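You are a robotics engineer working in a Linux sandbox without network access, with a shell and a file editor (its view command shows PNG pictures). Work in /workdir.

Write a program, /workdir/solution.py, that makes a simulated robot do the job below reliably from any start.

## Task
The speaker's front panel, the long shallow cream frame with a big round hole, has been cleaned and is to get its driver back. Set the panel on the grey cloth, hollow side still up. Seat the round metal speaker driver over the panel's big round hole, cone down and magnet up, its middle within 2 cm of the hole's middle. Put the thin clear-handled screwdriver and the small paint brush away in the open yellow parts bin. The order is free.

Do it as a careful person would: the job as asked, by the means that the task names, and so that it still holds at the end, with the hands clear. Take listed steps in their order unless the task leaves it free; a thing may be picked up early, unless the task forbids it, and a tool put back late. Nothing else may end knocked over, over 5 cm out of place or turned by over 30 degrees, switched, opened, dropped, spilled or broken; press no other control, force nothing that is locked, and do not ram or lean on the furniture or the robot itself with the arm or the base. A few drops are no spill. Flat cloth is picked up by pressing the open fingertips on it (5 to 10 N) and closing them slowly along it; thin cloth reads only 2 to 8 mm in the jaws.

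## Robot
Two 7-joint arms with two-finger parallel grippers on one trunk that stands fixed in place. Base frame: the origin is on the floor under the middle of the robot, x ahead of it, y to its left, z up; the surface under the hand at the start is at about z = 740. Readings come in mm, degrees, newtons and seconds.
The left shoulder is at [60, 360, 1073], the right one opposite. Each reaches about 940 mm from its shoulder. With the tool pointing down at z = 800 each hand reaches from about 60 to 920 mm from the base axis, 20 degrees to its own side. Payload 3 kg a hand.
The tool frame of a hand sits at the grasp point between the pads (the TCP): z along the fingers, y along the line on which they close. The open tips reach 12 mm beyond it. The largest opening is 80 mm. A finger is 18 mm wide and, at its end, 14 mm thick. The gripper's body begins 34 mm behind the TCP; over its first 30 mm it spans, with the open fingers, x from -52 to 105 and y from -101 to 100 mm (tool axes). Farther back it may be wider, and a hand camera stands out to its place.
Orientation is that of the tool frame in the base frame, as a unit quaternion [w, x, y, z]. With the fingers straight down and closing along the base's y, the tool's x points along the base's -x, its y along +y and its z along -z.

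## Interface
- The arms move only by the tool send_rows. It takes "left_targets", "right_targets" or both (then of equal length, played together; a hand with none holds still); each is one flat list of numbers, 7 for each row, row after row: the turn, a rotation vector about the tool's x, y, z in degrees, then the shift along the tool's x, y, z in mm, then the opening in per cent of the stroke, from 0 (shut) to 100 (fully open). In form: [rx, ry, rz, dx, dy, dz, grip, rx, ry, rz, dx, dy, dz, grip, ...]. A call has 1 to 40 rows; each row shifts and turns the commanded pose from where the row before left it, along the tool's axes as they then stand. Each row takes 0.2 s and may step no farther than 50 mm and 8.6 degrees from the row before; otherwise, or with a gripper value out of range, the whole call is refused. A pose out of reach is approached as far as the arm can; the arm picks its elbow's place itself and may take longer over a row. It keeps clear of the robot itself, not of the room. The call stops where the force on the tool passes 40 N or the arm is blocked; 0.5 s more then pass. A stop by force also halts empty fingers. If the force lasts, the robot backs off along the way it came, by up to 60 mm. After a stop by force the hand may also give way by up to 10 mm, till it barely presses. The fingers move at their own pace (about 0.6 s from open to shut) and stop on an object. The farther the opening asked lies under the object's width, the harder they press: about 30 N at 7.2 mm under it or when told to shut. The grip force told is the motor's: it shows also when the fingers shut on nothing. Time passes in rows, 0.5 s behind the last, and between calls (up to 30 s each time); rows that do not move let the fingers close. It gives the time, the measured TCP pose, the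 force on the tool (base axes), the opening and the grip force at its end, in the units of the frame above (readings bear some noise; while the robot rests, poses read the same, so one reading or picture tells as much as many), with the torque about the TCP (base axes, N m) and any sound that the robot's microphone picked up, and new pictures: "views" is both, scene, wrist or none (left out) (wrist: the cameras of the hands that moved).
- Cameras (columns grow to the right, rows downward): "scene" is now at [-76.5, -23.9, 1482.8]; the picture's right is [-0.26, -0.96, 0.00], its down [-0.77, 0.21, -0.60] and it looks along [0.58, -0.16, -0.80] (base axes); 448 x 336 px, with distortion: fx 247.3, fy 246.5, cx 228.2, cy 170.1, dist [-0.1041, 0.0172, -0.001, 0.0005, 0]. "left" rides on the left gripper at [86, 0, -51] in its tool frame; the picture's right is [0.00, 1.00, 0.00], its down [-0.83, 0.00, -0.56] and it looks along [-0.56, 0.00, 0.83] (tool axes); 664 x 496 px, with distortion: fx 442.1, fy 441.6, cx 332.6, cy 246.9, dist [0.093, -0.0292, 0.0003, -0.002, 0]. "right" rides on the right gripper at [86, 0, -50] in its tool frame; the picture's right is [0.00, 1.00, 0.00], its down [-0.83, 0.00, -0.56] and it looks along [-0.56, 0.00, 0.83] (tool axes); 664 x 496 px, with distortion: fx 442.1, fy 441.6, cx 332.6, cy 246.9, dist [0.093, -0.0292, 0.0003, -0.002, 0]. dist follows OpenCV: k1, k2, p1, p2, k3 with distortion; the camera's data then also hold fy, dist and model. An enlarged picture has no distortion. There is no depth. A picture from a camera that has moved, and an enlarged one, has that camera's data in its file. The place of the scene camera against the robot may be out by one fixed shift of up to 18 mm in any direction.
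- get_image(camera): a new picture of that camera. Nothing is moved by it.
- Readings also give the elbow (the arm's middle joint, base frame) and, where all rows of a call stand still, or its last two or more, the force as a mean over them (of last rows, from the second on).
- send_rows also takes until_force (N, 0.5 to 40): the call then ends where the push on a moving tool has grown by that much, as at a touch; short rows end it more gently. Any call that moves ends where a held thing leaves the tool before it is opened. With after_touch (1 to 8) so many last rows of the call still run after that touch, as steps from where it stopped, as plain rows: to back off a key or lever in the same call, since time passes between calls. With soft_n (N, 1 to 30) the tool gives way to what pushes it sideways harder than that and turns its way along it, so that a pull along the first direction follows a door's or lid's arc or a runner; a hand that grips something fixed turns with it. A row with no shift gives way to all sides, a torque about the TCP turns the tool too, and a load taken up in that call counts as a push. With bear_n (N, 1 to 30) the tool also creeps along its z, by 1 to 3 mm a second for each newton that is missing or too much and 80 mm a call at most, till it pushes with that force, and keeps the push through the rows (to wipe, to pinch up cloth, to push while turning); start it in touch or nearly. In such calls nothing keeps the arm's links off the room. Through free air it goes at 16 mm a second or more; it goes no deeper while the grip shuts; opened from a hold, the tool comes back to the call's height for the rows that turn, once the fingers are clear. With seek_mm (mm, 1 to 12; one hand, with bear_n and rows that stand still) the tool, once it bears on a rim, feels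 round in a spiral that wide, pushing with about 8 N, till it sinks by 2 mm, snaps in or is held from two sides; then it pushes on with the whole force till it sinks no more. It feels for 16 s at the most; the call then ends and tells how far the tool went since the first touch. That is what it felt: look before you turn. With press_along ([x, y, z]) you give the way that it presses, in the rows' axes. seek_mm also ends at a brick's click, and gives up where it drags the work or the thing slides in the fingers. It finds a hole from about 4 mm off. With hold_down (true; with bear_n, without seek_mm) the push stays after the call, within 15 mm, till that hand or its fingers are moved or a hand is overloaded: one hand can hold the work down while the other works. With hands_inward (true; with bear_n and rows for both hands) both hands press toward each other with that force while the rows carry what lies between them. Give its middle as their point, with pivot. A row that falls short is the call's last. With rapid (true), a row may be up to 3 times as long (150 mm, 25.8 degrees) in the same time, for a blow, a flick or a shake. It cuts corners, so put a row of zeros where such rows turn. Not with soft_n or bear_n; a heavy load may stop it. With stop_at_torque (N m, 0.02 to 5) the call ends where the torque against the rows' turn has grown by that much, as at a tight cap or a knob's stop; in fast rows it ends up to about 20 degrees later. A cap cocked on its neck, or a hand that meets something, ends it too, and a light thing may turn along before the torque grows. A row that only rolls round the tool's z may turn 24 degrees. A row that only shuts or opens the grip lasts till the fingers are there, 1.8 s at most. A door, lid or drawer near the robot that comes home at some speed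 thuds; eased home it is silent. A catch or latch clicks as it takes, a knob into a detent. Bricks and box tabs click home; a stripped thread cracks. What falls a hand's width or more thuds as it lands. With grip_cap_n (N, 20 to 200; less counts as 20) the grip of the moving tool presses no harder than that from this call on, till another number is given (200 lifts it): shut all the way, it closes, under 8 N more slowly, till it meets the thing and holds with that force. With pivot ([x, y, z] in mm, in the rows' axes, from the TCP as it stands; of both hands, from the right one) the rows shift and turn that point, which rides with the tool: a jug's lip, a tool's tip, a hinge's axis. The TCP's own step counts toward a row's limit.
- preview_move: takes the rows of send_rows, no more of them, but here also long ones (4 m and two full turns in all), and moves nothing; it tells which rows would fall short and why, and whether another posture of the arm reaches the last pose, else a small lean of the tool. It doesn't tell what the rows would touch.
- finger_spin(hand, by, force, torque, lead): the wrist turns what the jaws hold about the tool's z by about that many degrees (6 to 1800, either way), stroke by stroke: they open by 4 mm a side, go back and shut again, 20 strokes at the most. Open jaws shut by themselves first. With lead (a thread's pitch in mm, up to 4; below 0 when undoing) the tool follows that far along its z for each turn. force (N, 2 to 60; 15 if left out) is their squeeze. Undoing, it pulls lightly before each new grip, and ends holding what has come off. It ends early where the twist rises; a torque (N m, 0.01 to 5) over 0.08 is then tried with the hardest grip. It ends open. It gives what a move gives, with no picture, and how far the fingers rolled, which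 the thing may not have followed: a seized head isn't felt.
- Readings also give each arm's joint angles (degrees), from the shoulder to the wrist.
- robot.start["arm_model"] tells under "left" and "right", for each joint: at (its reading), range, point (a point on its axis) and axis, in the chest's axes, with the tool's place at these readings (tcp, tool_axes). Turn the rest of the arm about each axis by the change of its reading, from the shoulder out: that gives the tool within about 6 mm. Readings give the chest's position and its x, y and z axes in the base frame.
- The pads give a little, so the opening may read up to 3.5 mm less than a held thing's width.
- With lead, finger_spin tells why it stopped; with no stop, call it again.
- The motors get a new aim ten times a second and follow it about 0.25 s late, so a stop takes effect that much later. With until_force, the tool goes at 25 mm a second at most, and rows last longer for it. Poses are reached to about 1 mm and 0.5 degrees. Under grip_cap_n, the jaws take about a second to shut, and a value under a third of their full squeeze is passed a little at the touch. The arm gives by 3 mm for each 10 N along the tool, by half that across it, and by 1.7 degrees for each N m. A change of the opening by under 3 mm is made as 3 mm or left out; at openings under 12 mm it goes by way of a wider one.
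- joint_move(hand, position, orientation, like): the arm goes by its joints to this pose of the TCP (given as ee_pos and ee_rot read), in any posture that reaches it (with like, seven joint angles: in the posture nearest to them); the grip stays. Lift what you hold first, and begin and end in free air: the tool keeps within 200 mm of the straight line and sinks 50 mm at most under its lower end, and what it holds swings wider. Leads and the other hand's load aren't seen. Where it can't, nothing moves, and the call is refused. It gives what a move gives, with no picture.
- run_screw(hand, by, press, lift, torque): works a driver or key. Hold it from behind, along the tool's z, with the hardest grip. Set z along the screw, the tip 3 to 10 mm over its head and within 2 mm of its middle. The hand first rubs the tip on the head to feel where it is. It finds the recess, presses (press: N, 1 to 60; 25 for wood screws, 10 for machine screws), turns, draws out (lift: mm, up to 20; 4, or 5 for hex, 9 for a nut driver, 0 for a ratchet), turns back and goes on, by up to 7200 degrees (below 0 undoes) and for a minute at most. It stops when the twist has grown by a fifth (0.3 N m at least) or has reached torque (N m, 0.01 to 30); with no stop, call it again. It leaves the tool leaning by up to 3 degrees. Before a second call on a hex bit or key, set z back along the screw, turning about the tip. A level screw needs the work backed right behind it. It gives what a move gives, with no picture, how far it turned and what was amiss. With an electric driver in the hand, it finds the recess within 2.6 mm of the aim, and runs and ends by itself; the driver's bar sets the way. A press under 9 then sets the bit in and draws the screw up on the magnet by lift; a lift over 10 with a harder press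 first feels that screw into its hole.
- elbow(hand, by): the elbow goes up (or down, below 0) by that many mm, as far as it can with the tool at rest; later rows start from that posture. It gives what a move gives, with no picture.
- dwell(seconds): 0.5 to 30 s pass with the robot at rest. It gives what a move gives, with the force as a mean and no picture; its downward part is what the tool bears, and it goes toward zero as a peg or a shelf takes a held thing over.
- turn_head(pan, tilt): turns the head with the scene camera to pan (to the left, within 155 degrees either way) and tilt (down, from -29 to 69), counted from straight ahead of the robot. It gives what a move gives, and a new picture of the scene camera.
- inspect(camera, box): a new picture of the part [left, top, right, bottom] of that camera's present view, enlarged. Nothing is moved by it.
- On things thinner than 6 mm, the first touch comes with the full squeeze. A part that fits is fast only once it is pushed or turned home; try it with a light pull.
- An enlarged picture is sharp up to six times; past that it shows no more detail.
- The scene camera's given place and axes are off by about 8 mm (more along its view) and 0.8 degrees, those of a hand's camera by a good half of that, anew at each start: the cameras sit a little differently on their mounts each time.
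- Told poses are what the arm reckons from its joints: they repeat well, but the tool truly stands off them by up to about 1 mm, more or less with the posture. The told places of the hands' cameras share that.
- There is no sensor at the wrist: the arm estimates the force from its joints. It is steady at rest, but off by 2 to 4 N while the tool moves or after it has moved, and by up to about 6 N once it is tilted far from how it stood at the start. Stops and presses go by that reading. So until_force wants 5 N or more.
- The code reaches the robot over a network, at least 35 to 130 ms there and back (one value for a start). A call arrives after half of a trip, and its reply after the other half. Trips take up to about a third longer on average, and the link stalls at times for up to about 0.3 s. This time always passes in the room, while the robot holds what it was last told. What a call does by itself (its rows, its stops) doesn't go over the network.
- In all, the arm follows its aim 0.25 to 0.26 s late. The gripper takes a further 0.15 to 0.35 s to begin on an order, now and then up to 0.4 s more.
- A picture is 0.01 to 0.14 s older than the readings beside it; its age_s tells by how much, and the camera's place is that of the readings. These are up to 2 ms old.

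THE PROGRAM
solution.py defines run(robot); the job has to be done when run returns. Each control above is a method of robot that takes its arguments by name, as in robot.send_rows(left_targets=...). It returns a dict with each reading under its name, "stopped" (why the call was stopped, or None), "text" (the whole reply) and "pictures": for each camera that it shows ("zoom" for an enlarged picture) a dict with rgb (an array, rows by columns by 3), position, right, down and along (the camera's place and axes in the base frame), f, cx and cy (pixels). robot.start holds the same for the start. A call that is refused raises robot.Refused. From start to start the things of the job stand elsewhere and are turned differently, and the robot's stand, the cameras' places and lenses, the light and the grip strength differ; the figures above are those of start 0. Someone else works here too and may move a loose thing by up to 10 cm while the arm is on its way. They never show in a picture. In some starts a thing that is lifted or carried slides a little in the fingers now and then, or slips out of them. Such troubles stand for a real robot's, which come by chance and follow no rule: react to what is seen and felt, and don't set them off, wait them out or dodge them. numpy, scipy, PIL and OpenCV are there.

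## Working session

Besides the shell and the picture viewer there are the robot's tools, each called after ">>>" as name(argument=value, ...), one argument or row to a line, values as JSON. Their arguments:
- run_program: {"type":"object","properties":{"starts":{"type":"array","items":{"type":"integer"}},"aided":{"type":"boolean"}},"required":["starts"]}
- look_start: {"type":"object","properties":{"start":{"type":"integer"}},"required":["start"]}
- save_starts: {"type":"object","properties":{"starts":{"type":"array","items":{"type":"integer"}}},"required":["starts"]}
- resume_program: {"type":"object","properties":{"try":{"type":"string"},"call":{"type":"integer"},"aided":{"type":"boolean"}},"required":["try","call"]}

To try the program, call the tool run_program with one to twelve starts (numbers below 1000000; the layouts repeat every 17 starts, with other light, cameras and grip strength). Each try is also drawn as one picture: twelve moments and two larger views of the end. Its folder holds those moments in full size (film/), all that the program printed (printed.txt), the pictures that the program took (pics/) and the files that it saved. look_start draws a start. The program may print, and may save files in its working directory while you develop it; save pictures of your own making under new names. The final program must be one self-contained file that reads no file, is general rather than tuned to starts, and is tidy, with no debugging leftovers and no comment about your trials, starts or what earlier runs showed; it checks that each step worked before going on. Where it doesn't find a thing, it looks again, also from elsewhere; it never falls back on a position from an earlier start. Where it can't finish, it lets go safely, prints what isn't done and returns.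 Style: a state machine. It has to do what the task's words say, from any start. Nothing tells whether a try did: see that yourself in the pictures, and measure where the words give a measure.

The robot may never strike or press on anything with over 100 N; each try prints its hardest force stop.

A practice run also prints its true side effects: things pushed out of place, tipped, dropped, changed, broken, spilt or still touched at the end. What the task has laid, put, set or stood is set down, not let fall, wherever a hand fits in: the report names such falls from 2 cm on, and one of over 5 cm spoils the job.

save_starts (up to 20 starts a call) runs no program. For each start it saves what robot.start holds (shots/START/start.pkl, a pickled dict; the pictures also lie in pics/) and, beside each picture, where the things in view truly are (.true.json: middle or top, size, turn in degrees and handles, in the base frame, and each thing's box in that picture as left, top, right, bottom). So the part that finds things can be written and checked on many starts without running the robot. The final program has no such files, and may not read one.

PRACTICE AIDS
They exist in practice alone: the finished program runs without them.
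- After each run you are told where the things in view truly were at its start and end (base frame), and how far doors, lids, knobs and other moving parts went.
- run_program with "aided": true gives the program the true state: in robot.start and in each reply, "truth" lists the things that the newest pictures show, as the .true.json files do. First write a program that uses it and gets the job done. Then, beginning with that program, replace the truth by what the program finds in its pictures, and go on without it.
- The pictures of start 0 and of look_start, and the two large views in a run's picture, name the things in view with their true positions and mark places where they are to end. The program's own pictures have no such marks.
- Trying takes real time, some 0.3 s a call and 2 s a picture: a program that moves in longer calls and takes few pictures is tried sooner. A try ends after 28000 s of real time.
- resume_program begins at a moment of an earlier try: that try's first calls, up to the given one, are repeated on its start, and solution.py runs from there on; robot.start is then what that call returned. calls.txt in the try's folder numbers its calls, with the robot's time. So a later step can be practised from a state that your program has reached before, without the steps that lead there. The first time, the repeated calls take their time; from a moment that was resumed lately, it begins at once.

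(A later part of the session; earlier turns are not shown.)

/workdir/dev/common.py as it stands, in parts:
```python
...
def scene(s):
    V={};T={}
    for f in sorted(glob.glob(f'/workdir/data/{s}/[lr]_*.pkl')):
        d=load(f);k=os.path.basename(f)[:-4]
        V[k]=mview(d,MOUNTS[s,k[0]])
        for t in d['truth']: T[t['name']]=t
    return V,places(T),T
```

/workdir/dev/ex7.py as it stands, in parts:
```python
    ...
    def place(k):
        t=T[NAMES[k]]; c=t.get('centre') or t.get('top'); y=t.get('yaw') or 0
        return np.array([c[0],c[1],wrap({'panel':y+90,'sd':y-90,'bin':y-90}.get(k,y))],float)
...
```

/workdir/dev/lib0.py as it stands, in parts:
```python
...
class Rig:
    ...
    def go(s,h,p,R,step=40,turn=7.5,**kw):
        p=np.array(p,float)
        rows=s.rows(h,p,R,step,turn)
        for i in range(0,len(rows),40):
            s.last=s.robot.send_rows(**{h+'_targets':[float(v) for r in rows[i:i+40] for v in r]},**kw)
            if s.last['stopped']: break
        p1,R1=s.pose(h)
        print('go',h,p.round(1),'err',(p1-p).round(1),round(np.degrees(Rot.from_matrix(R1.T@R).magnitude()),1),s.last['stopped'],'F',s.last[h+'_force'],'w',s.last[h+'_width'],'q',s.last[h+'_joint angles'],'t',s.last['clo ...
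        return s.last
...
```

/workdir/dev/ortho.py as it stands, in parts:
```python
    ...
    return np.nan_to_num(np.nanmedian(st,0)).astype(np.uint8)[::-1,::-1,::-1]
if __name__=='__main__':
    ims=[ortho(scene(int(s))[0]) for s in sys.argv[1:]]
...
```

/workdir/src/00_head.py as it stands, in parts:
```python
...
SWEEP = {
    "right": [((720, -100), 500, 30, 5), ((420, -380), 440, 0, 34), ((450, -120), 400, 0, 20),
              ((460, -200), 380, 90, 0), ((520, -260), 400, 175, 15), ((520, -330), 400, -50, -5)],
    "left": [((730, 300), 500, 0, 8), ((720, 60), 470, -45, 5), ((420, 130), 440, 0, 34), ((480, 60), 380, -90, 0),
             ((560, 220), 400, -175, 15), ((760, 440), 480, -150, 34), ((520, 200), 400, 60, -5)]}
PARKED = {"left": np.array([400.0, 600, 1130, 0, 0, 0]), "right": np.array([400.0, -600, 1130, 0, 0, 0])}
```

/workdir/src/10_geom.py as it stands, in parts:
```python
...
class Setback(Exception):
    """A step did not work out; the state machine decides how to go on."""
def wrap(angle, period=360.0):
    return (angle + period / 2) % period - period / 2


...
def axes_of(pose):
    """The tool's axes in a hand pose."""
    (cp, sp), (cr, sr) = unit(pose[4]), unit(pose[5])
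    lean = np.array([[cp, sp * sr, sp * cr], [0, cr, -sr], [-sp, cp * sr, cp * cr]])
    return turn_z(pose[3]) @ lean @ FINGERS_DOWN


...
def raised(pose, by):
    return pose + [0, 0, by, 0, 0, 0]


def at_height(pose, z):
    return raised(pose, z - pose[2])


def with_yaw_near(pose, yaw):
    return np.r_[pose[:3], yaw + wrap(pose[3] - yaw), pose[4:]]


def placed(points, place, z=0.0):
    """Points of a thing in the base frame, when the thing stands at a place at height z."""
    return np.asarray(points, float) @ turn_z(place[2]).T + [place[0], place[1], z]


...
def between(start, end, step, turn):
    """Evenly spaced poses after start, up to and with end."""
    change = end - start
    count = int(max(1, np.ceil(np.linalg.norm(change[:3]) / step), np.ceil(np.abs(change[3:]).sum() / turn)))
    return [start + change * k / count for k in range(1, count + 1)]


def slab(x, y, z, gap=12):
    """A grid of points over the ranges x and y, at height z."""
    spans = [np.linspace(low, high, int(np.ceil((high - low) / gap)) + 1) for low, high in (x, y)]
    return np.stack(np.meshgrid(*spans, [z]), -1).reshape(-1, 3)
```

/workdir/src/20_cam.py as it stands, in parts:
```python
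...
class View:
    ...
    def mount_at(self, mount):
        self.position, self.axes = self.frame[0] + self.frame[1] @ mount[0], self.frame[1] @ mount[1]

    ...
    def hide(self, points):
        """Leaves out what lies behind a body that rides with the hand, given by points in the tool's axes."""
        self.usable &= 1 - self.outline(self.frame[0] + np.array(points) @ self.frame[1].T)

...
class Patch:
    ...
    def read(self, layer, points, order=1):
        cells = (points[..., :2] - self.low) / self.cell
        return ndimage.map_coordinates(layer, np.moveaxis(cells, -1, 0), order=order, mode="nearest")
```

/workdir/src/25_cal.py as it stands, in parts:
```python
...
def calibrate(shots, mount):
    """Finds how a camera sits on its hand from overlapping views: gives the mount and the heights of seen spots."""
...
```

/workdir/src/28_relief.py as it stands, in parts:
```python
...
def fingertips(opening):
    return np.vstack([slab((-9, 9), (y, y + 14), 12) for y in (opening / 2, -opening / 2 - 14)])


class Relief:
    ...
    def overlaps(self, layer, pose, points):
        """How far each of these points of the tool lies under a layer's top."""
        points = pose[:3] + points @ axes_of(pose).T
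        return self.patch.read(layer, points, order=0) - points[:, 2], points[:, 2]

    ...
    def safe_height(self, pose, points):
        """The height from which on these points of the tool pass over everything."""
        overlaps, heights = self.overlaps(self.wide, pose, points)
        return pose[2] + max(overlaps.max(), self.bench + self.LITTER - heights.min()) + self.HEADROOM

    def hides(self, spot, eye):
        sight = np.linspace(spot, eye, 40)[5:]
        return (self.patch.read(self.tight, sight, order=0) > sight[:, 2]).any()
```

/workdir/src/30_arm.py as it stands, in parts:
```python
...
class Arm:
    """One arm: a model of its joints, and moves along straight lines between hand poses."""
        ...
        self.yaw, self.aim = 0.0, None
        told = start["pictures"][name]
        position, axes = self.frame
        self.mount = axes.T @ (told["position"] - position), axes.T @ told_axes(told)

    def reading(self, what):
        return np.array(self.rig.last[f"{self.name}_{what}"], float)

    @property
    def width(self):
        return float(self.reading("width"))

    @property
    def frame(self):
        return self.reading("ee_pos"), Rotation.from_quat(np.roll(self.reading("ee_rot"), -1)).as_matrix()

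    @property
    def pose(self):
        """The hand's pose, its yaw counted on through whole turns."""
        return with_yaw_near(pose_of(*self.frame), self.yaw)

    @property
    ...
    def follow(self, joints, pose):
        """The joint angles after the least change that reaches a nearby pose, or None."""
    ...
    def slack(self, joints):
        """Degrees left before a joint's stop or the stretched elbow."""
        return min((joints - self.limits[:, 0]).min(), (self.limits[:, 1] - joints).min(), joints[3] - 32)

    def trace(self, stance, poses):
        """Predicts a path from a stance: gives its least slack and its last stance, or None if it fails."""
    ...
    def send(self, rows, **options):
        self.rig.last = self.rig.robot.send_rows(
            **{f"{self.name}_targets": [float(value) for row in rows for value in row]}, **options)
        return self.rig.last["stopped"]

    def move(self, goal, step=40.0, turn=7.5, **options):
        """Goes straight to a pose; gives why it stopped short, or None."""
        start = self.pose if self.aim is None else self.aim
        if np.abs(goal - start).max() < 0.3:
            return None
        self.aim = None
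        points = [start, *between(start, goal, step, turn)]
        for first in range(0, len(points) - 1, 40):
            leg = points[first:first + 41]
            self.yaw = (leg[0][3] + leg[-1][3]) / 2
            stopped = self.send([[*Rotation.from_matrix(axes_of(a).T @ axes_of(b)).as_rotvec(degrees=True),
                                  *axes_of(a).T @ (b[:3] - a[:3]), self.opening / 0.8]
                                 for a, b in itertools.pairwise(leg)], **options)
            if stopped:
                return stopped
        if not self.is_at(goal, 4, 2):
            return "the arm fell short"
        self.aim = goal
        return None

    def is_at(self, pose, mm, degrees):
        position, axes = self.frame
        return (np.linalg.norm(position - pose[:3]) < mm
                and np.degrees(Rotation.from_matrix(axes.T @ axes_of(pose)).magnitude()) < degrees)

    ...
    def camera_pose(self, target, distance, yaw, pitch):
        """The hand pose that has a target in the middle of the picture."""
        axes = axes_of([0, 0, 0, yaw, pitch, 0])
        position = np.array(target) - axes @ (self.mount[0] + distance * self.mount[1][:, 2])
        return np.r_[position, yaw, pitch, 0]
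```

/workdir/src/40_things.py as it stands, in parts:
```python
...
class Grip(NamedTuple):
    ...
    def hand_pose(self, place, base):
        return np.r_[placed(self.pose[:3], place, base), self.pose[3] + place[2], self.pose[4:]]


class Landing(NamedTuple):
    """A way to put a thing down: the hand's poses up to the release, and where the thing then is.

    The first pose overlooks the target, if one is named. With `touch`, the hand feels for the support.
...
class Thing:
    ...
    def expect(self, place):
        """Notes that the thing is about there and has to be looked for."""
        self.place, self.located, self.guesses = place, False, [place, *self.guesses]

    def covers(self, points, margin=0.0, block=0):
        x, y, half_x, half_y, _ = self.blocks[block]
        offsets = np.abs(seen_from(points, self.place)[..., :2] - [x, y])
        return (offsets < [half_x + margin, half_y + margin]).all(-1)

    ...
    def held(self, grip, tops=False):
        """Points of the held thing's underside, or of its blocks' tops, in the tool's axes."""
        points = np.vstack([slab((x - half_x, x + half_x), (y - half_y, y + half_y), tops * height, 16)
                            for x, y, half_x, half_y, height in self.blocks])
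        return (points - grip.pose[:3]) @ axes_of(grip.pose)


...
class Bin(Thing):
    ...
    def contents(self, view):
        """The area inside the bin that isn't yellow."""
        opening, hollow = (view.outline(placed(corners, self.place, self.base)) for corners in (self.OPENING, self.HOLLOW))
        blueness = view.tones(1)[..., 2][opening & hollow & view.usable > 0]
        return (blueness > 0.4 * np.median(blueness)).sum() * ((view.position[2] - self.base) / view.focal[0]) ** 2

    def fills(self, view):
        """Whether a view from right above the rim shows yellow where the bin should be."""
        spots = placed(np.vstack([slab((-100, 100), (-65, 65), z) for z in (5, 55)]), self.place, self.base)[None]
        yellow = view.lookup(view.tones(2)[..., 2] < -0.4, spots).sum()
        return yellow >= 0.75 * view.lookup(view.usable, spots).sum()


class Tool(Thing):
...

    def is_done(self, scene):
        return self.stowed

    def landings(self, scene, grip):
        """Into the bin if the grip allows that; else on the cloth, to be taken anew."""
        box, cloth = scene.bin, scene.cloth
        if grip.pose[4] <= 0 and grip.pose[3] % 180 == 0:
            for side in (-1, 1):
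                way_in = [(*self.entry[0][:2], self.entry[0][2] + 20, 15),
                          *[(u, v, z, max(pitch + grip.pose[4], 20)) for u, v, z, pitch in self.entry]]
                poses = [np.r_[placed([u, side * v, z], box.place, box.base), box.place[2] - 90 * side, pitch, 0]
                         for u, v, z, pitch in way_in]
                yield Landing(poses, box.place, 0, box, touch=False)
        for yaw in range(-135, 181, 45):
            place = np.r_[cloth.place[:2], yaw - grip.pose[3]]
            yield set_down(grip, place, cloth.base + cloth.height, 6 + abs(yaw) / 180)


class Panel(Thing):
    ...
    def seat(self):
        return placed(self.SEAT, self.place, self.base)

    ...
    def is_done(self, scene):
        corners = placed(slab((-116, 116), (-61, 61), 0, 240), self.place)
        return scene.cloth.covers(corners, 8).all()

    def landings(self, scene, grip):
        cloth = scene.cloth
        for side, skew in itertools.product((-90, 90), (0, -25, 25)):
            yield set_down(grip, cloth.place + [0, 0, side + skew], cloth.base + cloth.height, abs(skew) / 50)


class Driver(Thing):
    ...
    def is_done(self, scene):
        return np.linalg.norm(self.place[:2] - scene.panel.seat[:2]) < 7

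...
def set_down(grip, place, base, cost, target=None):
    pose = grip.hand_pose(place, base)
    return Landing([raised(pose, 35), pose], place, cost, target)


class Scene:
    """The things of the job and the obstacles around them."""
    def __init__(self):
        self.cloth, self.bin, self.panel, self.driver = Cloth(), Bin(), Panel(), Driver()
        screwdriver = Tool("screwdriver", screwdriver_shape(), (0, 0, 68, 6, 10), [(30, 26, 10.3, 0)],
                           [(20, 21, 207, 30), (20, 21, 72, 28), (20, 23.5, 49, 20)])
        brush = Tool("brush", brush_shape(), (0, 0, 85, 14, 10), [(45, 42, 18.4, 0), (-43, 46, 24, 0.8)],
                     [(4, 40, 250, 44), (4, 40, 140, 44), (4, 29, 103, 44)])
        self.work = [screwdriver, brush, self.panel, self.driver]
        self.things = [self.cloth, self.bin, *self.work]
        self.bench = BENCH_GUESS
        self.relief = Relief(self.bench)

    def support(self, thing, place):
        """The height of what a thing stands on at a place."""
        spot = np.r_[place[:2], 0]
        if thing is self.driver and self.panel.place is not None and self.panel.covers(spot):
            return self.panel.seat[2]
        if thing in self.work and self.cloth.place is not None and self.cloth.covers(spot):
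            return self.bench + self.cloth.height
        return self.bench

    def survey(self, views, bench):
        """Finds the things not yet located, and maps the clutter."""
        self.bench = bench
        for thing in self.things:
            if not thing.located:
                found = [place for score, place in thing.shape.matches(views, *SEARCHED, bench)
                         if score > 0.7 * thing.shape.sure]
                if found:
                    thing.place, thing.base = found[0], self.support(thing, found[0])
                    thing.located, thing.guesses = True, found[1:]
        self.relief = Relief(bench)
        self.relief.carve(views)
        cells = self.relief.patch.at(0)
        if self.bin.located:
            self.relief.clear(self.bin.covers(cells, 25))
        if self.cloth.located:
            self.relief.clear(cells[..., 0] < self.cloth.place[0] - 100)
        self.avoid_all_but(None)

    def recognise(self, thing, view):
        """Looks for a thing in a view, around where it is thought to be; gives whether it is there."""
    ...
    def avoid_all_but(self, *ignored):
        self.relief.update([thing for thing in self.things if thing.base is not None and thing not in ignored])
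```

```bash
cd /workdir && python - <<'E'
p='/workdir/src/30_arm.py'; s=open(p).read()
old=s[s.index('    def move('):s.index('    def is_at(')]
new='''    def run(self, goal, step, turn, **options):
        start = self.pose if self.aim is None else self.aim
        if np.abs(goal - start).max() < 0.3:
            return None
        self.aim = None
        points = [start, *between(start, goal, step, turn)]
        for first in range(0, len(points) - 1, 40):
            leg = points[first:first + 41]
            self.yaw = (leg[0][3] + leg[-1][3]) / 2
            stopped = self.send([[*Rotation.from_matrix(axes_of(a).T @ axes_of(b)).as_rotvec(degrees=True),
                                  *axes_of(a).T @ (b[:3] - a[:3]), self.opening / 0.8]
                                 for a, b in itertools.pairwise(leg)], **options)
            if stopped:
                return stopped
        if not self.is_at(goal, 4, 2):
            return "the arm fell short"
        self.aim = goal
        return None

    def attempt(self, goal, step, turn, **options):
        """Goes straight to a pose, and on if a load only shifts in the jaws; gives why it stopped short, or None."""
        for _ in range(4):
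            stopped = self.run(goal, step, turn, **options)
            if self.has_lost_load:
                raise Setback("it has slipped out of the fingers")
            if not stopped or "held thing" not in stopped:
                break
        return stopped

    def move(self, goal, step=40.0, turn=7.5, **options):
        stopped = self.attempt(goal, step, turn, **options)
        if stopped:
            raise Setback(stopped)

    def feel(self, goal, step=5.0):
        """Goes slowly to a pose or up to a touch; gives whether it stopped short."""
        return bool(self.attempt(goal, step, 2.0, until_force=7))

'''
s=s.replace(old,new)
s=s.replace('''    @property
    def frame(self):''','''    @property
    def has_lost_load(self):
        return self.opening == 0 and self.width < 3

    @property
    def frame(self):''')
open(p,'w').write(s)

p='/workdir/src/40_things.py'; s=open(p).read()
s=s.replace('''        return np.r_[placed(self.pose[:3], place, base), self.pose[3] + place[2], self.pose[4:]]
''','''        return np.r_[placed(self.pose[:3], place, base), self.pose[3] + place[2], self.pose[4:]]

    def place_under(self, hand_pose):
        heading = hand_pose[3] - self.pose[3]
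        return np.r_[placed(-self.pose[:3], [*hand_pose[:2], heading])[:2], heading]
''')
s=s.replace('''    def is_done(self, scene):
        return self.stowed
''','''    def check(self, scene, view):
        filled = scene.bin.contents(view)
        self.stowed = filled > scene.bin.filled + 350
        if self.stowed:
            scene.bin.filled = filled

    def is_done(self, scene):
        return self.stowed or (self.located and scene.bin.located and scene.bin.covers(self.place))
''')
s=s.replace('''        corners = placed(slab((-116, 116), (-61, 61), 0, 240), self.place)
        return scene.cloth.covers(corners, 8).all()''','''        corners = slab((-116, 116), (-61, 61), 0, 240)
        return self.located and scene.cloth.located and scene.cloth.covers(placed(corners, self.place), 8).all()''')
s=s.replace('''        return np.linalg.norm(self.place[:2] - scene.panel.seat[:2]) < 7''','''        return self.located and scene.panel.located and np.linalg.norm(self.place[:2] - scene.panel.seat[:2]) < 7''')
s=s.replace('''    def covers(self, points, margin=0.0, block=0):''','''    def check(self, scene, view):
        """Takes note of how the thing lies, from a view of its target."""
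        scene.recognise(self, view)

    def covers(self, points, margin=0.0, block=0):''')
s=s.replace('''        spot = np.r_[place[:2], 0]
''','').replace("covers(spot)","covers(place)")
s=s.replace('''        self.avoid_all_but(None)''','''        self.avoid_all_but()''')
open(p,'w').write(s)
E
cat > src/50_rig.py <<'E'

# ---------------------------------------------------------------- getting about

class Way(NamedTuple):
    """A path: two poses that lead up and across the obstacles, the poses asked for, and the stance at the last."""
    cost: float
    over: list
    poses: list
    stance: tuple


class Rig:
    """Both arms in the scene: one works while the other is parked."""

    def __init__(self, robot, scene):
        self.robot, self.scene, self.last = robot, scene, robot.start
        self.arms = [Arm(self, name) for name in SWEEP]
        self.active = None

    def way(self, arm, poses, stance=None, load=()):
        """The best way through poses, the yaw wound as suits the wrist; None if the arm can't do it."""
        stance = stance or arm.stance
        start, body = stance[0], np.vstack([PALM, fingertips(10), fingertips(80), *load])
        short, ways = wrap(poses[0][3] - start[3]), []
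        for spin in (short, short - np.copysign(360, short)):
            wound = [with_yaw_near(pose, start[3] + spin) for pose in poses]
            height = max(self.scene.relief.safe_height(pose, body) for pose in [start, *between(start, wound[0], 25, 7)])
            over = [at_height(pose, max(pose[2], height)) for pose in (start, wound[0])]
            traced = arm.trace(stance, over + wound)
            if traced:
                cost = 0.15 * max(0, 12 - traced[0]) + abs(spin) / 360 + (over[1][2] - wound[0][2]) / 300
                ways.append(Way(cost, over, wound, traced[1]))
                if traced[0] > 12:
                    break
        return min(ways, key=lambda way: way.cost, default=None)

    def go(self, arm, way):
        """Takes an arm along a way to the first pose asked for."""
        if way is None:
            raise Setback(f"the {arm.name} arm has no way there")
        loaded = arm.opening == 0
        arm.move(way.over[0], step=12 if loaded else 25)
        arm.move(way.over[1], step=25 if loaded else 40, turn=5 if loaded else 7.5)
        if arm.feel(way.poses[0]):
            raise Setback("something is in the way")

    def park(self, arm):
        if not arm.is_at(PARKED[arm.name], 20, 5):
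            self.go(arm, self.way(arm, [PARKED[arm.name]]))

    def use(self, arm):
        for other in self.arms:
            if other is not arm:
                self.park(other)
        self.active = arm

    def sweep(self, arm):
        """Views of the arm's side of the bench."""
        self.use(arm)
        arm.opening, views = 80.0, []
        for spot, distance, yaw, pitch in SWEEP[arm.name]:
            way = self.way(arm, [arm.camera_pose([*spot, self.scene.bench], distance, yaw, pitch)])
            if way:
                self.go(arm, way)
                views.append(arm.view())
        return views

    def look(self, thing, before):
        """A close view of where a thing is thought to be, from elsewhere than the views before."""
        relief = self.scene.relief
        spot = np.r_[thing.place[:2], thing.base + thing.height / 2]
        options = []
        for arm, yaw, pitch in itertools.product(self.arms, range(-150, 181, 30), (30, 18, 5, -10)):
            pose = arm.camera_pose(spot, 240 + thing.shape.radius + thing.height / 2, yaw, pitch)
            eye = pose[:3] + axes_of(pose) @ arm.mount[0]
            if relief.safe_height(pose, np.vstack([PALM, fingertips(80)])) < pose[2]:
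                cost = (30 - pitch) / 15 + 1.5 * (arm is not self.active) + abs(wrap(yaw - arm.pose[3])) / 360
                cost += 4 * relief.hides(spot + [0, 0, thing.height / 2], eye)
                cost += 4 * sum(np.linalg.norm(eye - view.position) < 100 for view in before)
                options.append((cost, (arm, pose)))
        _, (arm, _), way = cheapest(options, lambda arm, pose: self.way(arm, [pose]), f"view of the {thing.name}")
        self.use(arm)
        arm.opening = 80.0
        self.go(arm, way)
        return arm.view()


def cheapest(options, work_out, what):
    """From (cost, option) pairs, the one of least cost together with that of what it works out to."""
    best = None
    for cost, option in sorted(options, key=lambda pair: pair[0]):
        if best and cost > best[0] - 0.1:
            break
        result = work_out(*option)
        if result and (best is None or cost + result.cost < best[0]):
            best = cost + result.cost, option, result
    if best is None:
        raise Setback(f"there is no {what} within reach")
    return best

E
cat > src/60_job.py <<'E'

# ---------------------------------------------------------------- the job

class State(Enum):
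    SURVEY = auto()
    CHOOSE = auto()
    LOCATE = auto()
    PLAN = auto()
    PICK = auto()
    CARRY = auto()
    PUT = auto()
    CHECK = auto()
    RECOVER = auto()
    FINISH = auto()


class Job:
    """The state machine. Each state is a method that gives the next state or raises a Setback."""

    HOVER = 130
    MOST_SURVEYS, MOST_PLANS, MOST_CARRIES, MOST_SETBACKS = 3, 8, 4, 40

    def __init__(self, robot):
        self.robot, self.scene = robot, Scene()
        self.rig = Rig(robot, self.scene)
        self.thing = self.sought = self.grip = self.source = self.landing = None
        self.surveys = self.carries = 0
        self.plans, self.strikes, self.missing = Counter(), Counter(), set()

    @property
    def arm(self):
        return self.rig.active

    def run(self):
        state, setbacks = State.SURVEY, 0
        while state is not State.FINISH:
            try:
                state = getattr(self, state.name.lower())()
            except (Setback, self.robot.Refused) as trouble:
                print(f"{state.name.capitalize()}, {self.thing.name if self.thing else 'bench'}: {trouble}")
                setbacks += 1
                state = State.RECOVER if setbacks < self.MOST_SETBACKS else State.FINISH
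        self.finish()

    def survey(self):
        """Looks over the whole bench with both hands' cameras."""
        self.surveys += 1
        views, heights = [], []
        for arm in self.rig.arms:
            own = self.rig.sweep(arm)
            arm.mount, spots = calibrate(own, arm.mount)
            for view in own:
                view.mount_at(arm.mount)
            views += own
            heights += list(spots)
        self.scene.survey(views, np.percentile(heights, 8) if len(heights) > 200 else self.scene.bench)
        return State.CHOOSE

    def choose(self):
        """Takes up the first piece of work that isn't done and can still be tried."""
        self.scene.avoid_all_but()
        for self.thing in self.scene.work:
            needed = [self.thing.target(self.scene), self.thing]
            if self.thing.is_done(self.scene) or self.missing.intersection(needed):
                continue
            for self.sought in needed:
                if not self.sought.located:
                    return State.LOCATE
            if self.plans[self.thing] < self.MOST_PLANS:
                return State.PLAN
        return State.FINISH

    def locate(self):
        if not self.view_of(self.sought):
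            if self.surveys < self.MOST_SURVEYS:
                return State.SURVEY
            self.missing.add(self.sought)
        return State.CHOOSE

    def view_of(self, thing):
        """Looks at each place where a thing may be, from two sides; gives the view that shows it, or None."""
        while thing.guesses:
            thing.place = thing.guesses.pop(0)
            thing.base = self.scene.support(thing, thing.place)
            views = []
            while len(views) < 2:
                views.append(self.rig.look(thing, views))
                if self.scene.recognise(thing, views[-1]):
                    return views[-1]
        return None

    def plan(self):
        """Chooses the arm and the grip with which the thing can best be taken and put away."""
        thing = self.thing
        self.plans[thing] += 1
        self.scene.avoid_all_but(thing)
        options = []
        for arm, grip in itertools.product(self.rig.arms, thing.grips):
            crowding = self.scene.relief.crowding(grip.hand_pose(thing.place, thing.base),
                                                  np.vstack([PALM, fingertips(grip.opening)]))
            least = min(landing.cost for landing in thing.landings(self.scene, grip))
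            options.append((grip.cost + crowding + least + self.strikes[arm, id(grip)], (arm, grip, least)))

        def there_and_on(arm, grip, least):
            way = self.approach(arm, grip)
            best = way and self.best_landing(arm, grip, thing.landings(self.scene, grip), way.stance)
            return best and way._replace(cost=way.cost + best.cost - least)

        _, (arm, self.grip, _), _ = cheapest(options, there_and_on, f"grip on the {thing.name}")
        self.scene.avoid_all_but()
        self.rig.use(arm)
        return State.PICK

    def approach(self, arm, grip):
        grasp = grip.hand_pose(self.thing.place, self.thing.base)
        return self.rig.way(arm, [raised(grasp, self.HOVER), grasp])

    def best_landing(self, arm, grip, landings, stance):
        """The best of these landings from a stance, its poses wound and its cost in full; None if there is none."""
        relief, load = self.scene.relief, [self.thing.held(grip)]
        options = [(landing.cost + landing.touch * relief.crowding(landing.poses[-1], PALM), (landing,))
                   for landing in landings]
        try:
            cost, (landing,), way = cheapest(options, lambda it: self.rig.way(arm, it.poses, stance, load), "landing")
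        except Setback:
            return None
        return landing._replace(poses=way.poses, cost=cost)

    def pick(self):
        """Looks at the thing from right above it, goes down and closes the fingers on it."""
        thing, arm, grip = self.thing, self.arm, self.grip
        arm.opening = grip.opening
        self.rig.go(arm, self.approach(arm, grip))
        planned = thing.place
        if not self.scene.recognise(thing, arm.view()):
            raise Setback("it isn't where it was")
        if is_apart(thing.place, planned):
            return State.CHOOSE
        self.source = thing.place, thing.base
        grasp = with_yaw_near(grip.hand_pose(*self.source), arm.pose[3])
        arm.move(raised(grasp, self.HOVER))
        if arm.feel(raised(grasp, 55)):
            raise Setback("something is in the way")
        if self.scene.recognise(thing, arm.view()) and is_apart(thing.place, self.source[0]):
            return State.CHOOSE
        touched = arm.feel(raised(grasp, 8)) or arm.feel(raised(grasp, -5 * thing.feels_bench), step=2.5)
        if not arm.is_at(grasp, 6, 3):
            raise Setback("the fingers don't get down around it")
        if touched:
            arm.move(raised(arm.pose, 1))
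        arm.grip(0)
        if abs(arm.width - grip.width) > 3:
            width = arm.width
            arm.grip(grip.opening)
            raise Setback(f"the fingers closed to {width:.0f} mm instead of {grip.width:.0f}")
        self.carries = 0
        return State.CARRY

    def carry(self):
        """Carries the thing to its target and looks at that once more; if that keeps failing, carries it back."""
        thing, arm, grip = self.thing, self.arm, self.grip
        self.carries += 1
        target = thing.target(self.scene)
        hopeful = self.carries <= self.MOST_CARRIES and target.located
        self.fly_to([*thing.landings(self.scene, grip)] if hopeful else [])
        if self.landing.target:
            view = arm.view()
            view.hide(np.vstack([thing.held(grip), thing.held(grip, tops=True)]) * 1.05)
            planned = target.place
            if not self.scene.recognise(target, view):
                target.expect(planned)
                return State.CARRY
            if is_apart(target.place, planned):
                return State.CARRY
            self.fly_to([*thing.landings(self.scene, grip)])
        return State.PUT

    def fly_to(self, landings):
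        """Goes to the start of the best of these landings, or else back over where the thing came from."""
        arm, grip = self.arm, self.grip
        self.scene.avoid_all_but(self.thing)
        self.landing = self.best_landing(arm, grip, [*landings, set_down(grip, *self.source, cost=20)], arm.stance)
        self.rig.go(arm, self.landing and self.rig.way(arm, self.landing.poses, load=[self.thing.held(grip)]))

    def put(self):
        """Lowers the thing until it rests or is deep in the bin, lets go and draws back."""
        arm, landing = self.arm, self.landing
        *way_in, release = (with_yaw_near(pose, arm.pose[3]) for pose in landing.poses[1:])
        touched = (any(arm.feel(pose) for pose in [*way_in, raised(release, 10 * landing.touch)])
                   or (landing.touch and arm.feel(raised(release, -8), step=2.5)))
        if not arm.is_at(release, 16, 10):
            raise Setback("it doesn't get down to its place")
        if not (touched if landing.touch else landing.target.fills(arm.view())):
            raise Setback("its place isn't under it")
        self.let_go(landing.place)
        return State.CHECK

    def let_go(self, place):
        self.arm.grip(self.grip.opening)
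        self.thing.expect(place)
        self.arm.feel(raised(self.arm.pose, 90))

    def check(self):
        """Looks whether the thing is at its target."""
        self.scene.avoid_all_but()
        target = self.thing.target(self.scene)
        target.expect(target.place)
        view = self.view_of(target)
        if view:
            self.thing.check(self.scene, view)
        return State.CHOOSE

    def recover(self):
        """After a setback: goes on with a thing that is still held, else draws back to start the step anew."""
        arm, thing = self.arm, self.thing
        if arm is None or self.grip is None:
            return State.CHOOSE
        if arm.has_lost_load:
            self.let_go(self.grip.place_under(arm.pose))
            return State.CHECK
        self.strikes[arm, id(self.grip)] += 0.5
        if arm.opening == 0:
            if self.carries <= self.MOST_CARRIES + 1:
                return State.CARRY
            self.lower_and_let_go()
        elif thing.located:
            thing.expect(thing.place)
        return State.CHOOSE

    def lower_and_let_go(self):
        arm = self.arm
        arm.feel(at_height(arm.pose, self.scene.bench))
        self.let_go(self.grip.place_under(arm.pose))

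    def finish(self):
        """Leaves both hands empty and clear of the bench, and tells what isn't done."""
        self.scene.avoid_all_but()
        steps = [self.lower_and_let_go] if self.arm and self.arm.opening == 0 else []
        for step in steps + [lambda arm=arm: self.rig.park(arm) for arm in self.rig.arms]:
            try:
                step()
            except (Setback, self.robot.Refused) as trouble:
                print(f"Finish: {trouble}")
        undone = [f"the {thing.name} in or on the {thing.target(self.scene).name}"
                  for thing in self.scene.work if not thing.is_done(self.scene)]
        print("Not done: " + "; ".join(undone) if undone else "All done.")


def is_apart(place, other):
    return np.linalg.norm(place[:2] - other[:2]) > 10 or abs(wrap(place[2] - other[2])) > 6


def run(robot):
    Job(robot).run()
E
cat > dev/t_plan.py <<'E'
from common import *
np.set_printoptions(linewidth=220,suppress=True)
KEY={'screwdriver':'sd'}
def setup(s):
    class Rb:
        start=load(f'/workdir/shots/{s}/start.pkl')
        class Refused(Exception): pass
    job=Job(Rb); rig=job.rig; rig.last=dict(Rb.start)
    def put(arm,stance):
        pose,q=stance; R=axes_of(pose); arm.yaw=pose[3]
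        rig.last[arm.name+'_ee_pos']=pose[:3]; rig.last[arm.name+'_ee_rot']=np.roll(Rotation.from_matrix(R).as_quat(),1); rig.last[arm.name+'_joint angles']=q
    def go(arm,way):
        if way is None: raise Setback('no way')
        put(arm,arm.trace(arm.stance,way.over+way.poses[:1])[1])
    rig.go=go; job.put_arm=put
    for arm in rig.arms:
        arm.view=lambda:None
        n=len(rig.sweep(arm))
        if n<len(SWEEP[arm.name]): print('sweep short',s,arm.name,n)
    V,P,T=scene(s); S=[v for n,v in V.items() if 'scan' in n]; sc=job.scene
    for t in sc.things: t.place=P[KEY.get(t.name,t.name)].copy(); t.base=740.; t.located=True
    sc.survey(S,740.)
    return job
def simulate(job,verbose=True):
    sc=job.scene; rig=job.rig; out=[]
    for thing in sc.work:
      for rep in range(3):
        job.thing=thing; t=time.time()
        try: job.plan()
        except Setback as e: out.append(f'{thing.name[:3]} FAIL {e}'); break
        arm,g=job.arm,job.grip; w=job.approach(arm,g)
        if w is None: out.append(f'{thing.name[:3]} FAIL approach'); break
        job.put_arm(arm,w.stance); sc.avoid_all_but(thing)
        cr=sc.relief.crowding(w.poses[-1],np.vstack([PALM,fingertips(g.opening)]))
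        L=job.best_landing(arm,g,thing.landings(sc,g),arm.stance); w2=rig.way(arm,L.poses,load=[thing.held(g)])
        out.append(f"{thing.name[:3]} {arm.name[0]} x{g.pose[0]:.0f},{g.pose[3:].astype(int).tolist()} c{cr:.1f}/{w.cost:.1f}/{L.cost:.1f} z{w2.over[0][2]-w.poses[-1][2]:.0f} sp{w2.poses[0][3]-w.poses[0][3]:.0f} {time.time()-t:.0f}s".replace(', ',','))
        job.put_arm(arm,w2.stance)
        if not L.touch: thing.base=None
        else: thing.place=L.place; thing.base=sc.support(thing,L.place)
        tg=thing.target(sc); sc.avoid_all_but()
        try: rig.look(tg,[])
        except Setback as e: out.append('LOOK FAIL')
        if not (L.touch and isinstance(thing,Tool)): break
    return out
if __name__=='__main__':
    for s in map(int,sys.argv[1:] or range(17)):
        print(s,' | '.join(simulate(setup(s))),flush=True)
E
cd dev && python t_plan.py
```

```text
0 scr l x31,[180,-6,0] c0.0/0.5/0.0 z183 sp-6 0s | bru l x46,[180,-6,5] c0.0/0.2/0.1 z245 sp-52 0s | pan l x-96,[-90,0,0] c0.0/0.2/0.3 z69 sp88 0s | dri l x0,[90,0,0] c0.0/0.0/0.1 z90 sp-8 0s
1 scr l x33,[180,-18,0] c0.0/0.5/0.5 z198 sp76 1s | bru l x49,[180,-18,-5] c5.2/0.4/0.6 z216 sp-81 1s | pan l x-96,[-90,0,0] c0.0/0.1/0.3 z69 sp88 0s | dri l x0,[90,0,0] c0.0/0.0/0.1 z90 sp-2 0s
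2 scr l x31,[180,-6,0] c0.0/0.7/0.1 z180 sp-43 0s | bru l x46,[180,-6,0] c0.0/0.1/0.0 z191 sp10 0s | pan r x8,[0,15,0] c0.2/0.6/1.1 z300 sp88 0s | dri l x0,[270,0,0] c0.0/0.7/0.3 z90 sp69 0s
3 scr l x31,[180,-6,0] c0.0/0.5/0.1 z180 sp-53 0s | bru l x46,[180,-6,0] c0.0/0.4/0.3 z191 sp-119 0s | pan l x-96,[-90,0,0] c0.0/0.2/0.3 z69 sp88 0s | dri l x0,[180,0,0] c0.0/0.1/0.2 z90 sp37 0s
4 scr l x31,[180,-6,0] c0.0/0.5/0.4 z180 sp-48 0s | bru l x41,[180,20,0] c0.9/0.3/6.6 z145 sp106 1s | bru r x46,[180,-6,0] c0.0/0.5/6.0 z36 sp0 1s | bru l x46,[180,-6,0] c0.0/0.5/6.0 z36 sp0 1s | pan r x-96,[-90,15,0] c0.0/0.8/0.5 z100 sp88 1s | dri r x0,[90,0,0] c0.0/0.1/0.4 z90 sp-54 0s
5 scr l x31,[180,-6,0] c0.0/0.5/0.2 z180 sp62 0s | bru l x48,[180,-18,0] c0.0/0.2/0.0 z215 sp-14 0s | pan l x-96,[90,30,0] c0.0/0.4/0.4 z100 sp88 0s | dri l x0,[180,0,0] c0.0/0.1/0.2 z90 sp40 0s
6 scr l x31,[180,-6,0] c0.0/0.5/0.1 z180 sp47 0s | bru l x45,[180,0,0] c2.0/0.4/0.0 z237 sp-17 0s | pan r x-96,[-90,0,0] c0.0/0.7/1.1 z300 sp-86 0s | dri l x0,[0,0,0] c0.0/0.5/0.1 z90 sp-9 0s
7 scr l x31,[180,-6,0] c0.0/0.5/0.6 z180 sp231 0s | bru l x-47,[0,-18,-5] c2.1/1.8/0.1 z264 sp-34 0s | pan l x-96,[-90,-15,0] c0.0/0.6/0.3 z69 sp89 0s | dri l x0,[270,0,0] c0.0/0.0/0.1 z90 sp9 0s
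8 scr l x31,[180,-6,0] c0.0/0.5/0.1 z180 sp-22 0s | bru l x49,[180,-18,5] c0.3/0.8/0.0 z240 sp16 0s | pan l x-96,[-90,-15,0] c0.0/0.5/0.4 z90 sp88 1s | dri l x0,[180,0,0] c0.0/0.0/0.1 z90 sp-0 0s
9 scr l x31,[180,-6,0] c0.0/0.5/0.1 z180 sp-34 0s | bru l x46,[180,-6,0] c0.0/0.5/0.5 z191 sp-184 0s | pan l x-96,[-90,-15,0] c0.0/0.2/0.4 z80 sp88 1s | dri l x0,[0,0,0] c0.0/0.1/0.2 z90 sp23 0s
10 scr l x31,[180,-6,0] c0.0/0.5/0.2 z180 sp-57 0s | bru l x-44,[0,-6,0] c0.0/0.9/1.0 z300 sp-294 0s | pan l x-96,[-90,-15,0] c0.0/0.2/0.4 z90 sp88 0s | dri l x0,[180,0,0] c0.0/0.1/0.2 z90 sp-44 0s
11 scr l x31,[180,-6,0] c0.0/0.5/0.1 z180 sp52 0s | bru l x46,[180,-6,0] c0.0/0.2/0.1 z191 sp-46 0s | pan l x-96,[-90,-15,0] c0.2/0.2/1.1 z300 sp84 0s | dri l x0,[180,0,0] c0.0/0.0/0.1 z90 sp-10 0s
12 scr l x30,[180,0,0] c0.2/0.5/0.1 z170 sp-49 0s | bru l x-43,[0,0,0] c0.8/0.7/0.2 z237 sp70 0s | pan l x-96,[-90,0,0] c0.0/0.2/0.4 z90 sp-92 0s | dri FAIL no way
13 scr l x31,[180,-6,0] c0.0/0.5/0.1 z180 sp24 0s | bru l x36,[180,40,0] c0.2/0.1/6.6 z145 sp106 0s | bru l x46,[180,-6,0] c0.0/0.3/0.2 z188 sp74 0s | pan r x8,[0,0,0] c0.0/0.6/0.3 z70 sp88 0s | dri l x0,[180,0,0] c0.0/0.5/0.1 z90 sp-8 0s
14 scr l x31,[180,-6,0] c0.0/0.5/0.1 z180 sp-49 0s | bru l x-43,[0,0,0] c1.9/0.6/0.3 z237 sp-96 0s | pan l x-96,[-90,-15,0] c0.0/0.2/0.4 z80 sp88 0s | dri l x0,[270,0,0] c0.0/0.0/0.2 z90 sp-11 0s
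15 scr l x31,[180,-6,0] c0.0/0.5/0.2 z180 sp-62 0s | bru l x-43,[0,0,0] c3.1/0.8/0.5 z253 sp-164 0s | pan l x-96,[-90,0,0] c0.0/0.2/0.3 z69 sp88 0s | dri l x0,[180,0,0] c0.0/0.1/0.2 z90 sp-43 0s
16 scr l x31,[180,-6,0] c0.0/0.5/0.2 z180 sp-57 0s | bru l x46,[180,-6,0] c0.0/0.5/0.9 z254 sp-161 0s | pan r x-96,[90,0,0] c0.0/0.7/0.3 z69 sp84 0s | dri r x0,[270,0,0] c0.0/0.0/0.0 z50 sp-1 0s
```

```bash
cd /workdir && python - <<'E'
p='/workdir/src/40_things.py'; s=open(p).read()
s=s.replace("way_in = [(*self.entry[0][:2], self.entry[0][2] + 20, 15),","way_in = [(self.entry[0][0], 15, self.entry[0][2] + 15, 22),")
open(p,'w').write(s)
E
cd dev && cat > dbg1.py <<'E'
from t_plan import *
for s in (2,6,11):
    job=setup(s); sc=job.scene; job.thing=sc.panel; job.plan(); arm,g=job.arm,job.grip; w=job.approach(arm,g); job.put_arm(arm,w.stance); sc.avoid_all_but(sc.panel)
    L=job.best_landing(arm,g,sc.panel.landings(sc,g),arm.stance); body=np.vstack([PALM,fingertips(80),sc.panel.held(g)])
    best=max(((sc.relief.overlaps(sc.relief.wide,p,body)[0]+p[2]-740,p) for p in [arm.pose,*between(arm.pose,L.poses[0],25,7)]),key=lambda a:a[0].max())
    k=best[0].argmax(); print(s,best[0].max().round(),best[1].round(),(best[1][:3]+axes_of(best[1])@body[k]).round())
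job=setup(12); print(simulate(job)); a=job.rig.arms[1]; print(a.pose.round(),a.stance[1].round(),a.limits.round().tolist())
st=a.stance
for spin in (0,360,-360):
    q=st[1]
    for p in between(st[0],PARKED['left']+[0,0,0,spin,0,0],70,20):
        q=a.follow(q,p)
        if q is None: print('none at',p.round()); break
        if a.slack(q)<3: print('limit',p.round(),q.round()); break
for s in (4,13): print(simulate(setup(s)))
E
python dbg1.py
```

```text
2 296.0 [ 383. -390.  756.    0.   15.    0.] [ 259. -501.  740.]
6 327.0 [ 433. -405.  787.   84.    0.    0.] [ 300. -390.  740.]
11 327.0 [ 261. -373.  787.  -86.  -15.    0.] [ 259. -421.  740.]
['scr l x30,[180,0,0] c0.2/0.5/0.1 z181 sp-49 0s', 'bru l x-43,[0,0,0] c0.8/0.7/0.2 z237 sp70 0s', 'pan l x-96,[-90,0,0] c0.0/0.2/0.4 z90 sp-92 0s', 'dri FAIL no way']
[ 399.  150. 1074. -210.   30.    0.] [-122.   44.  150.  164.  -41.   31. -149.] [[-164.0, 164.0], [-99.0, 99.0], [-164.0, 164.0], [6.0, 174.0], [-164.0, 164.0], [-33.0, 179.0], [-209.0, 119.0]]
limit [ 399.  219. 1082. -178.   25.    0.] [-135.   47.  161.  163.  -38.   47. -126.]
limit [ 399.  180. 1077. -172.   28.    0.] [-135.   41.  169.  160.  -38.   45. -113.]
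limit [ 399.  300. 1092. -260.   20.    0.] [-116.   70.  127.  153.  -36.   72. -219.]
['scr l x31,[180,-6,0] c0.0/0.5/0.1 z190 sp-48 0s', 'bru l x46,[180,-6,5] c0.9/0.3/0.2 z206 sp-72 0s', 'pan r x-96,[-90,15,0] c0.0/1.0/0.8 z100 sp88 1s', 'dri l x0,[0,0,0] c0.0/0.6/0.2 z90 sp36 0s']
['scr l x31,[180,-6,0] c0.0/0.5/0.1 z190 sp24 0s', 'bru l x36,[180,40,0] c0.2/0.1/6.6 z145 sp106 0s', 'bru l x46,[180,-6,0] c0.0/0.3/0.2 z201 sp74 0s', 'pan r x8,[0,0,0] c0.0/0.6/0.3 z70 sp88 0s', 'dri l x0,[180,0,0] c0.0/0.5/0.1 z90 sp-8 0s']
```

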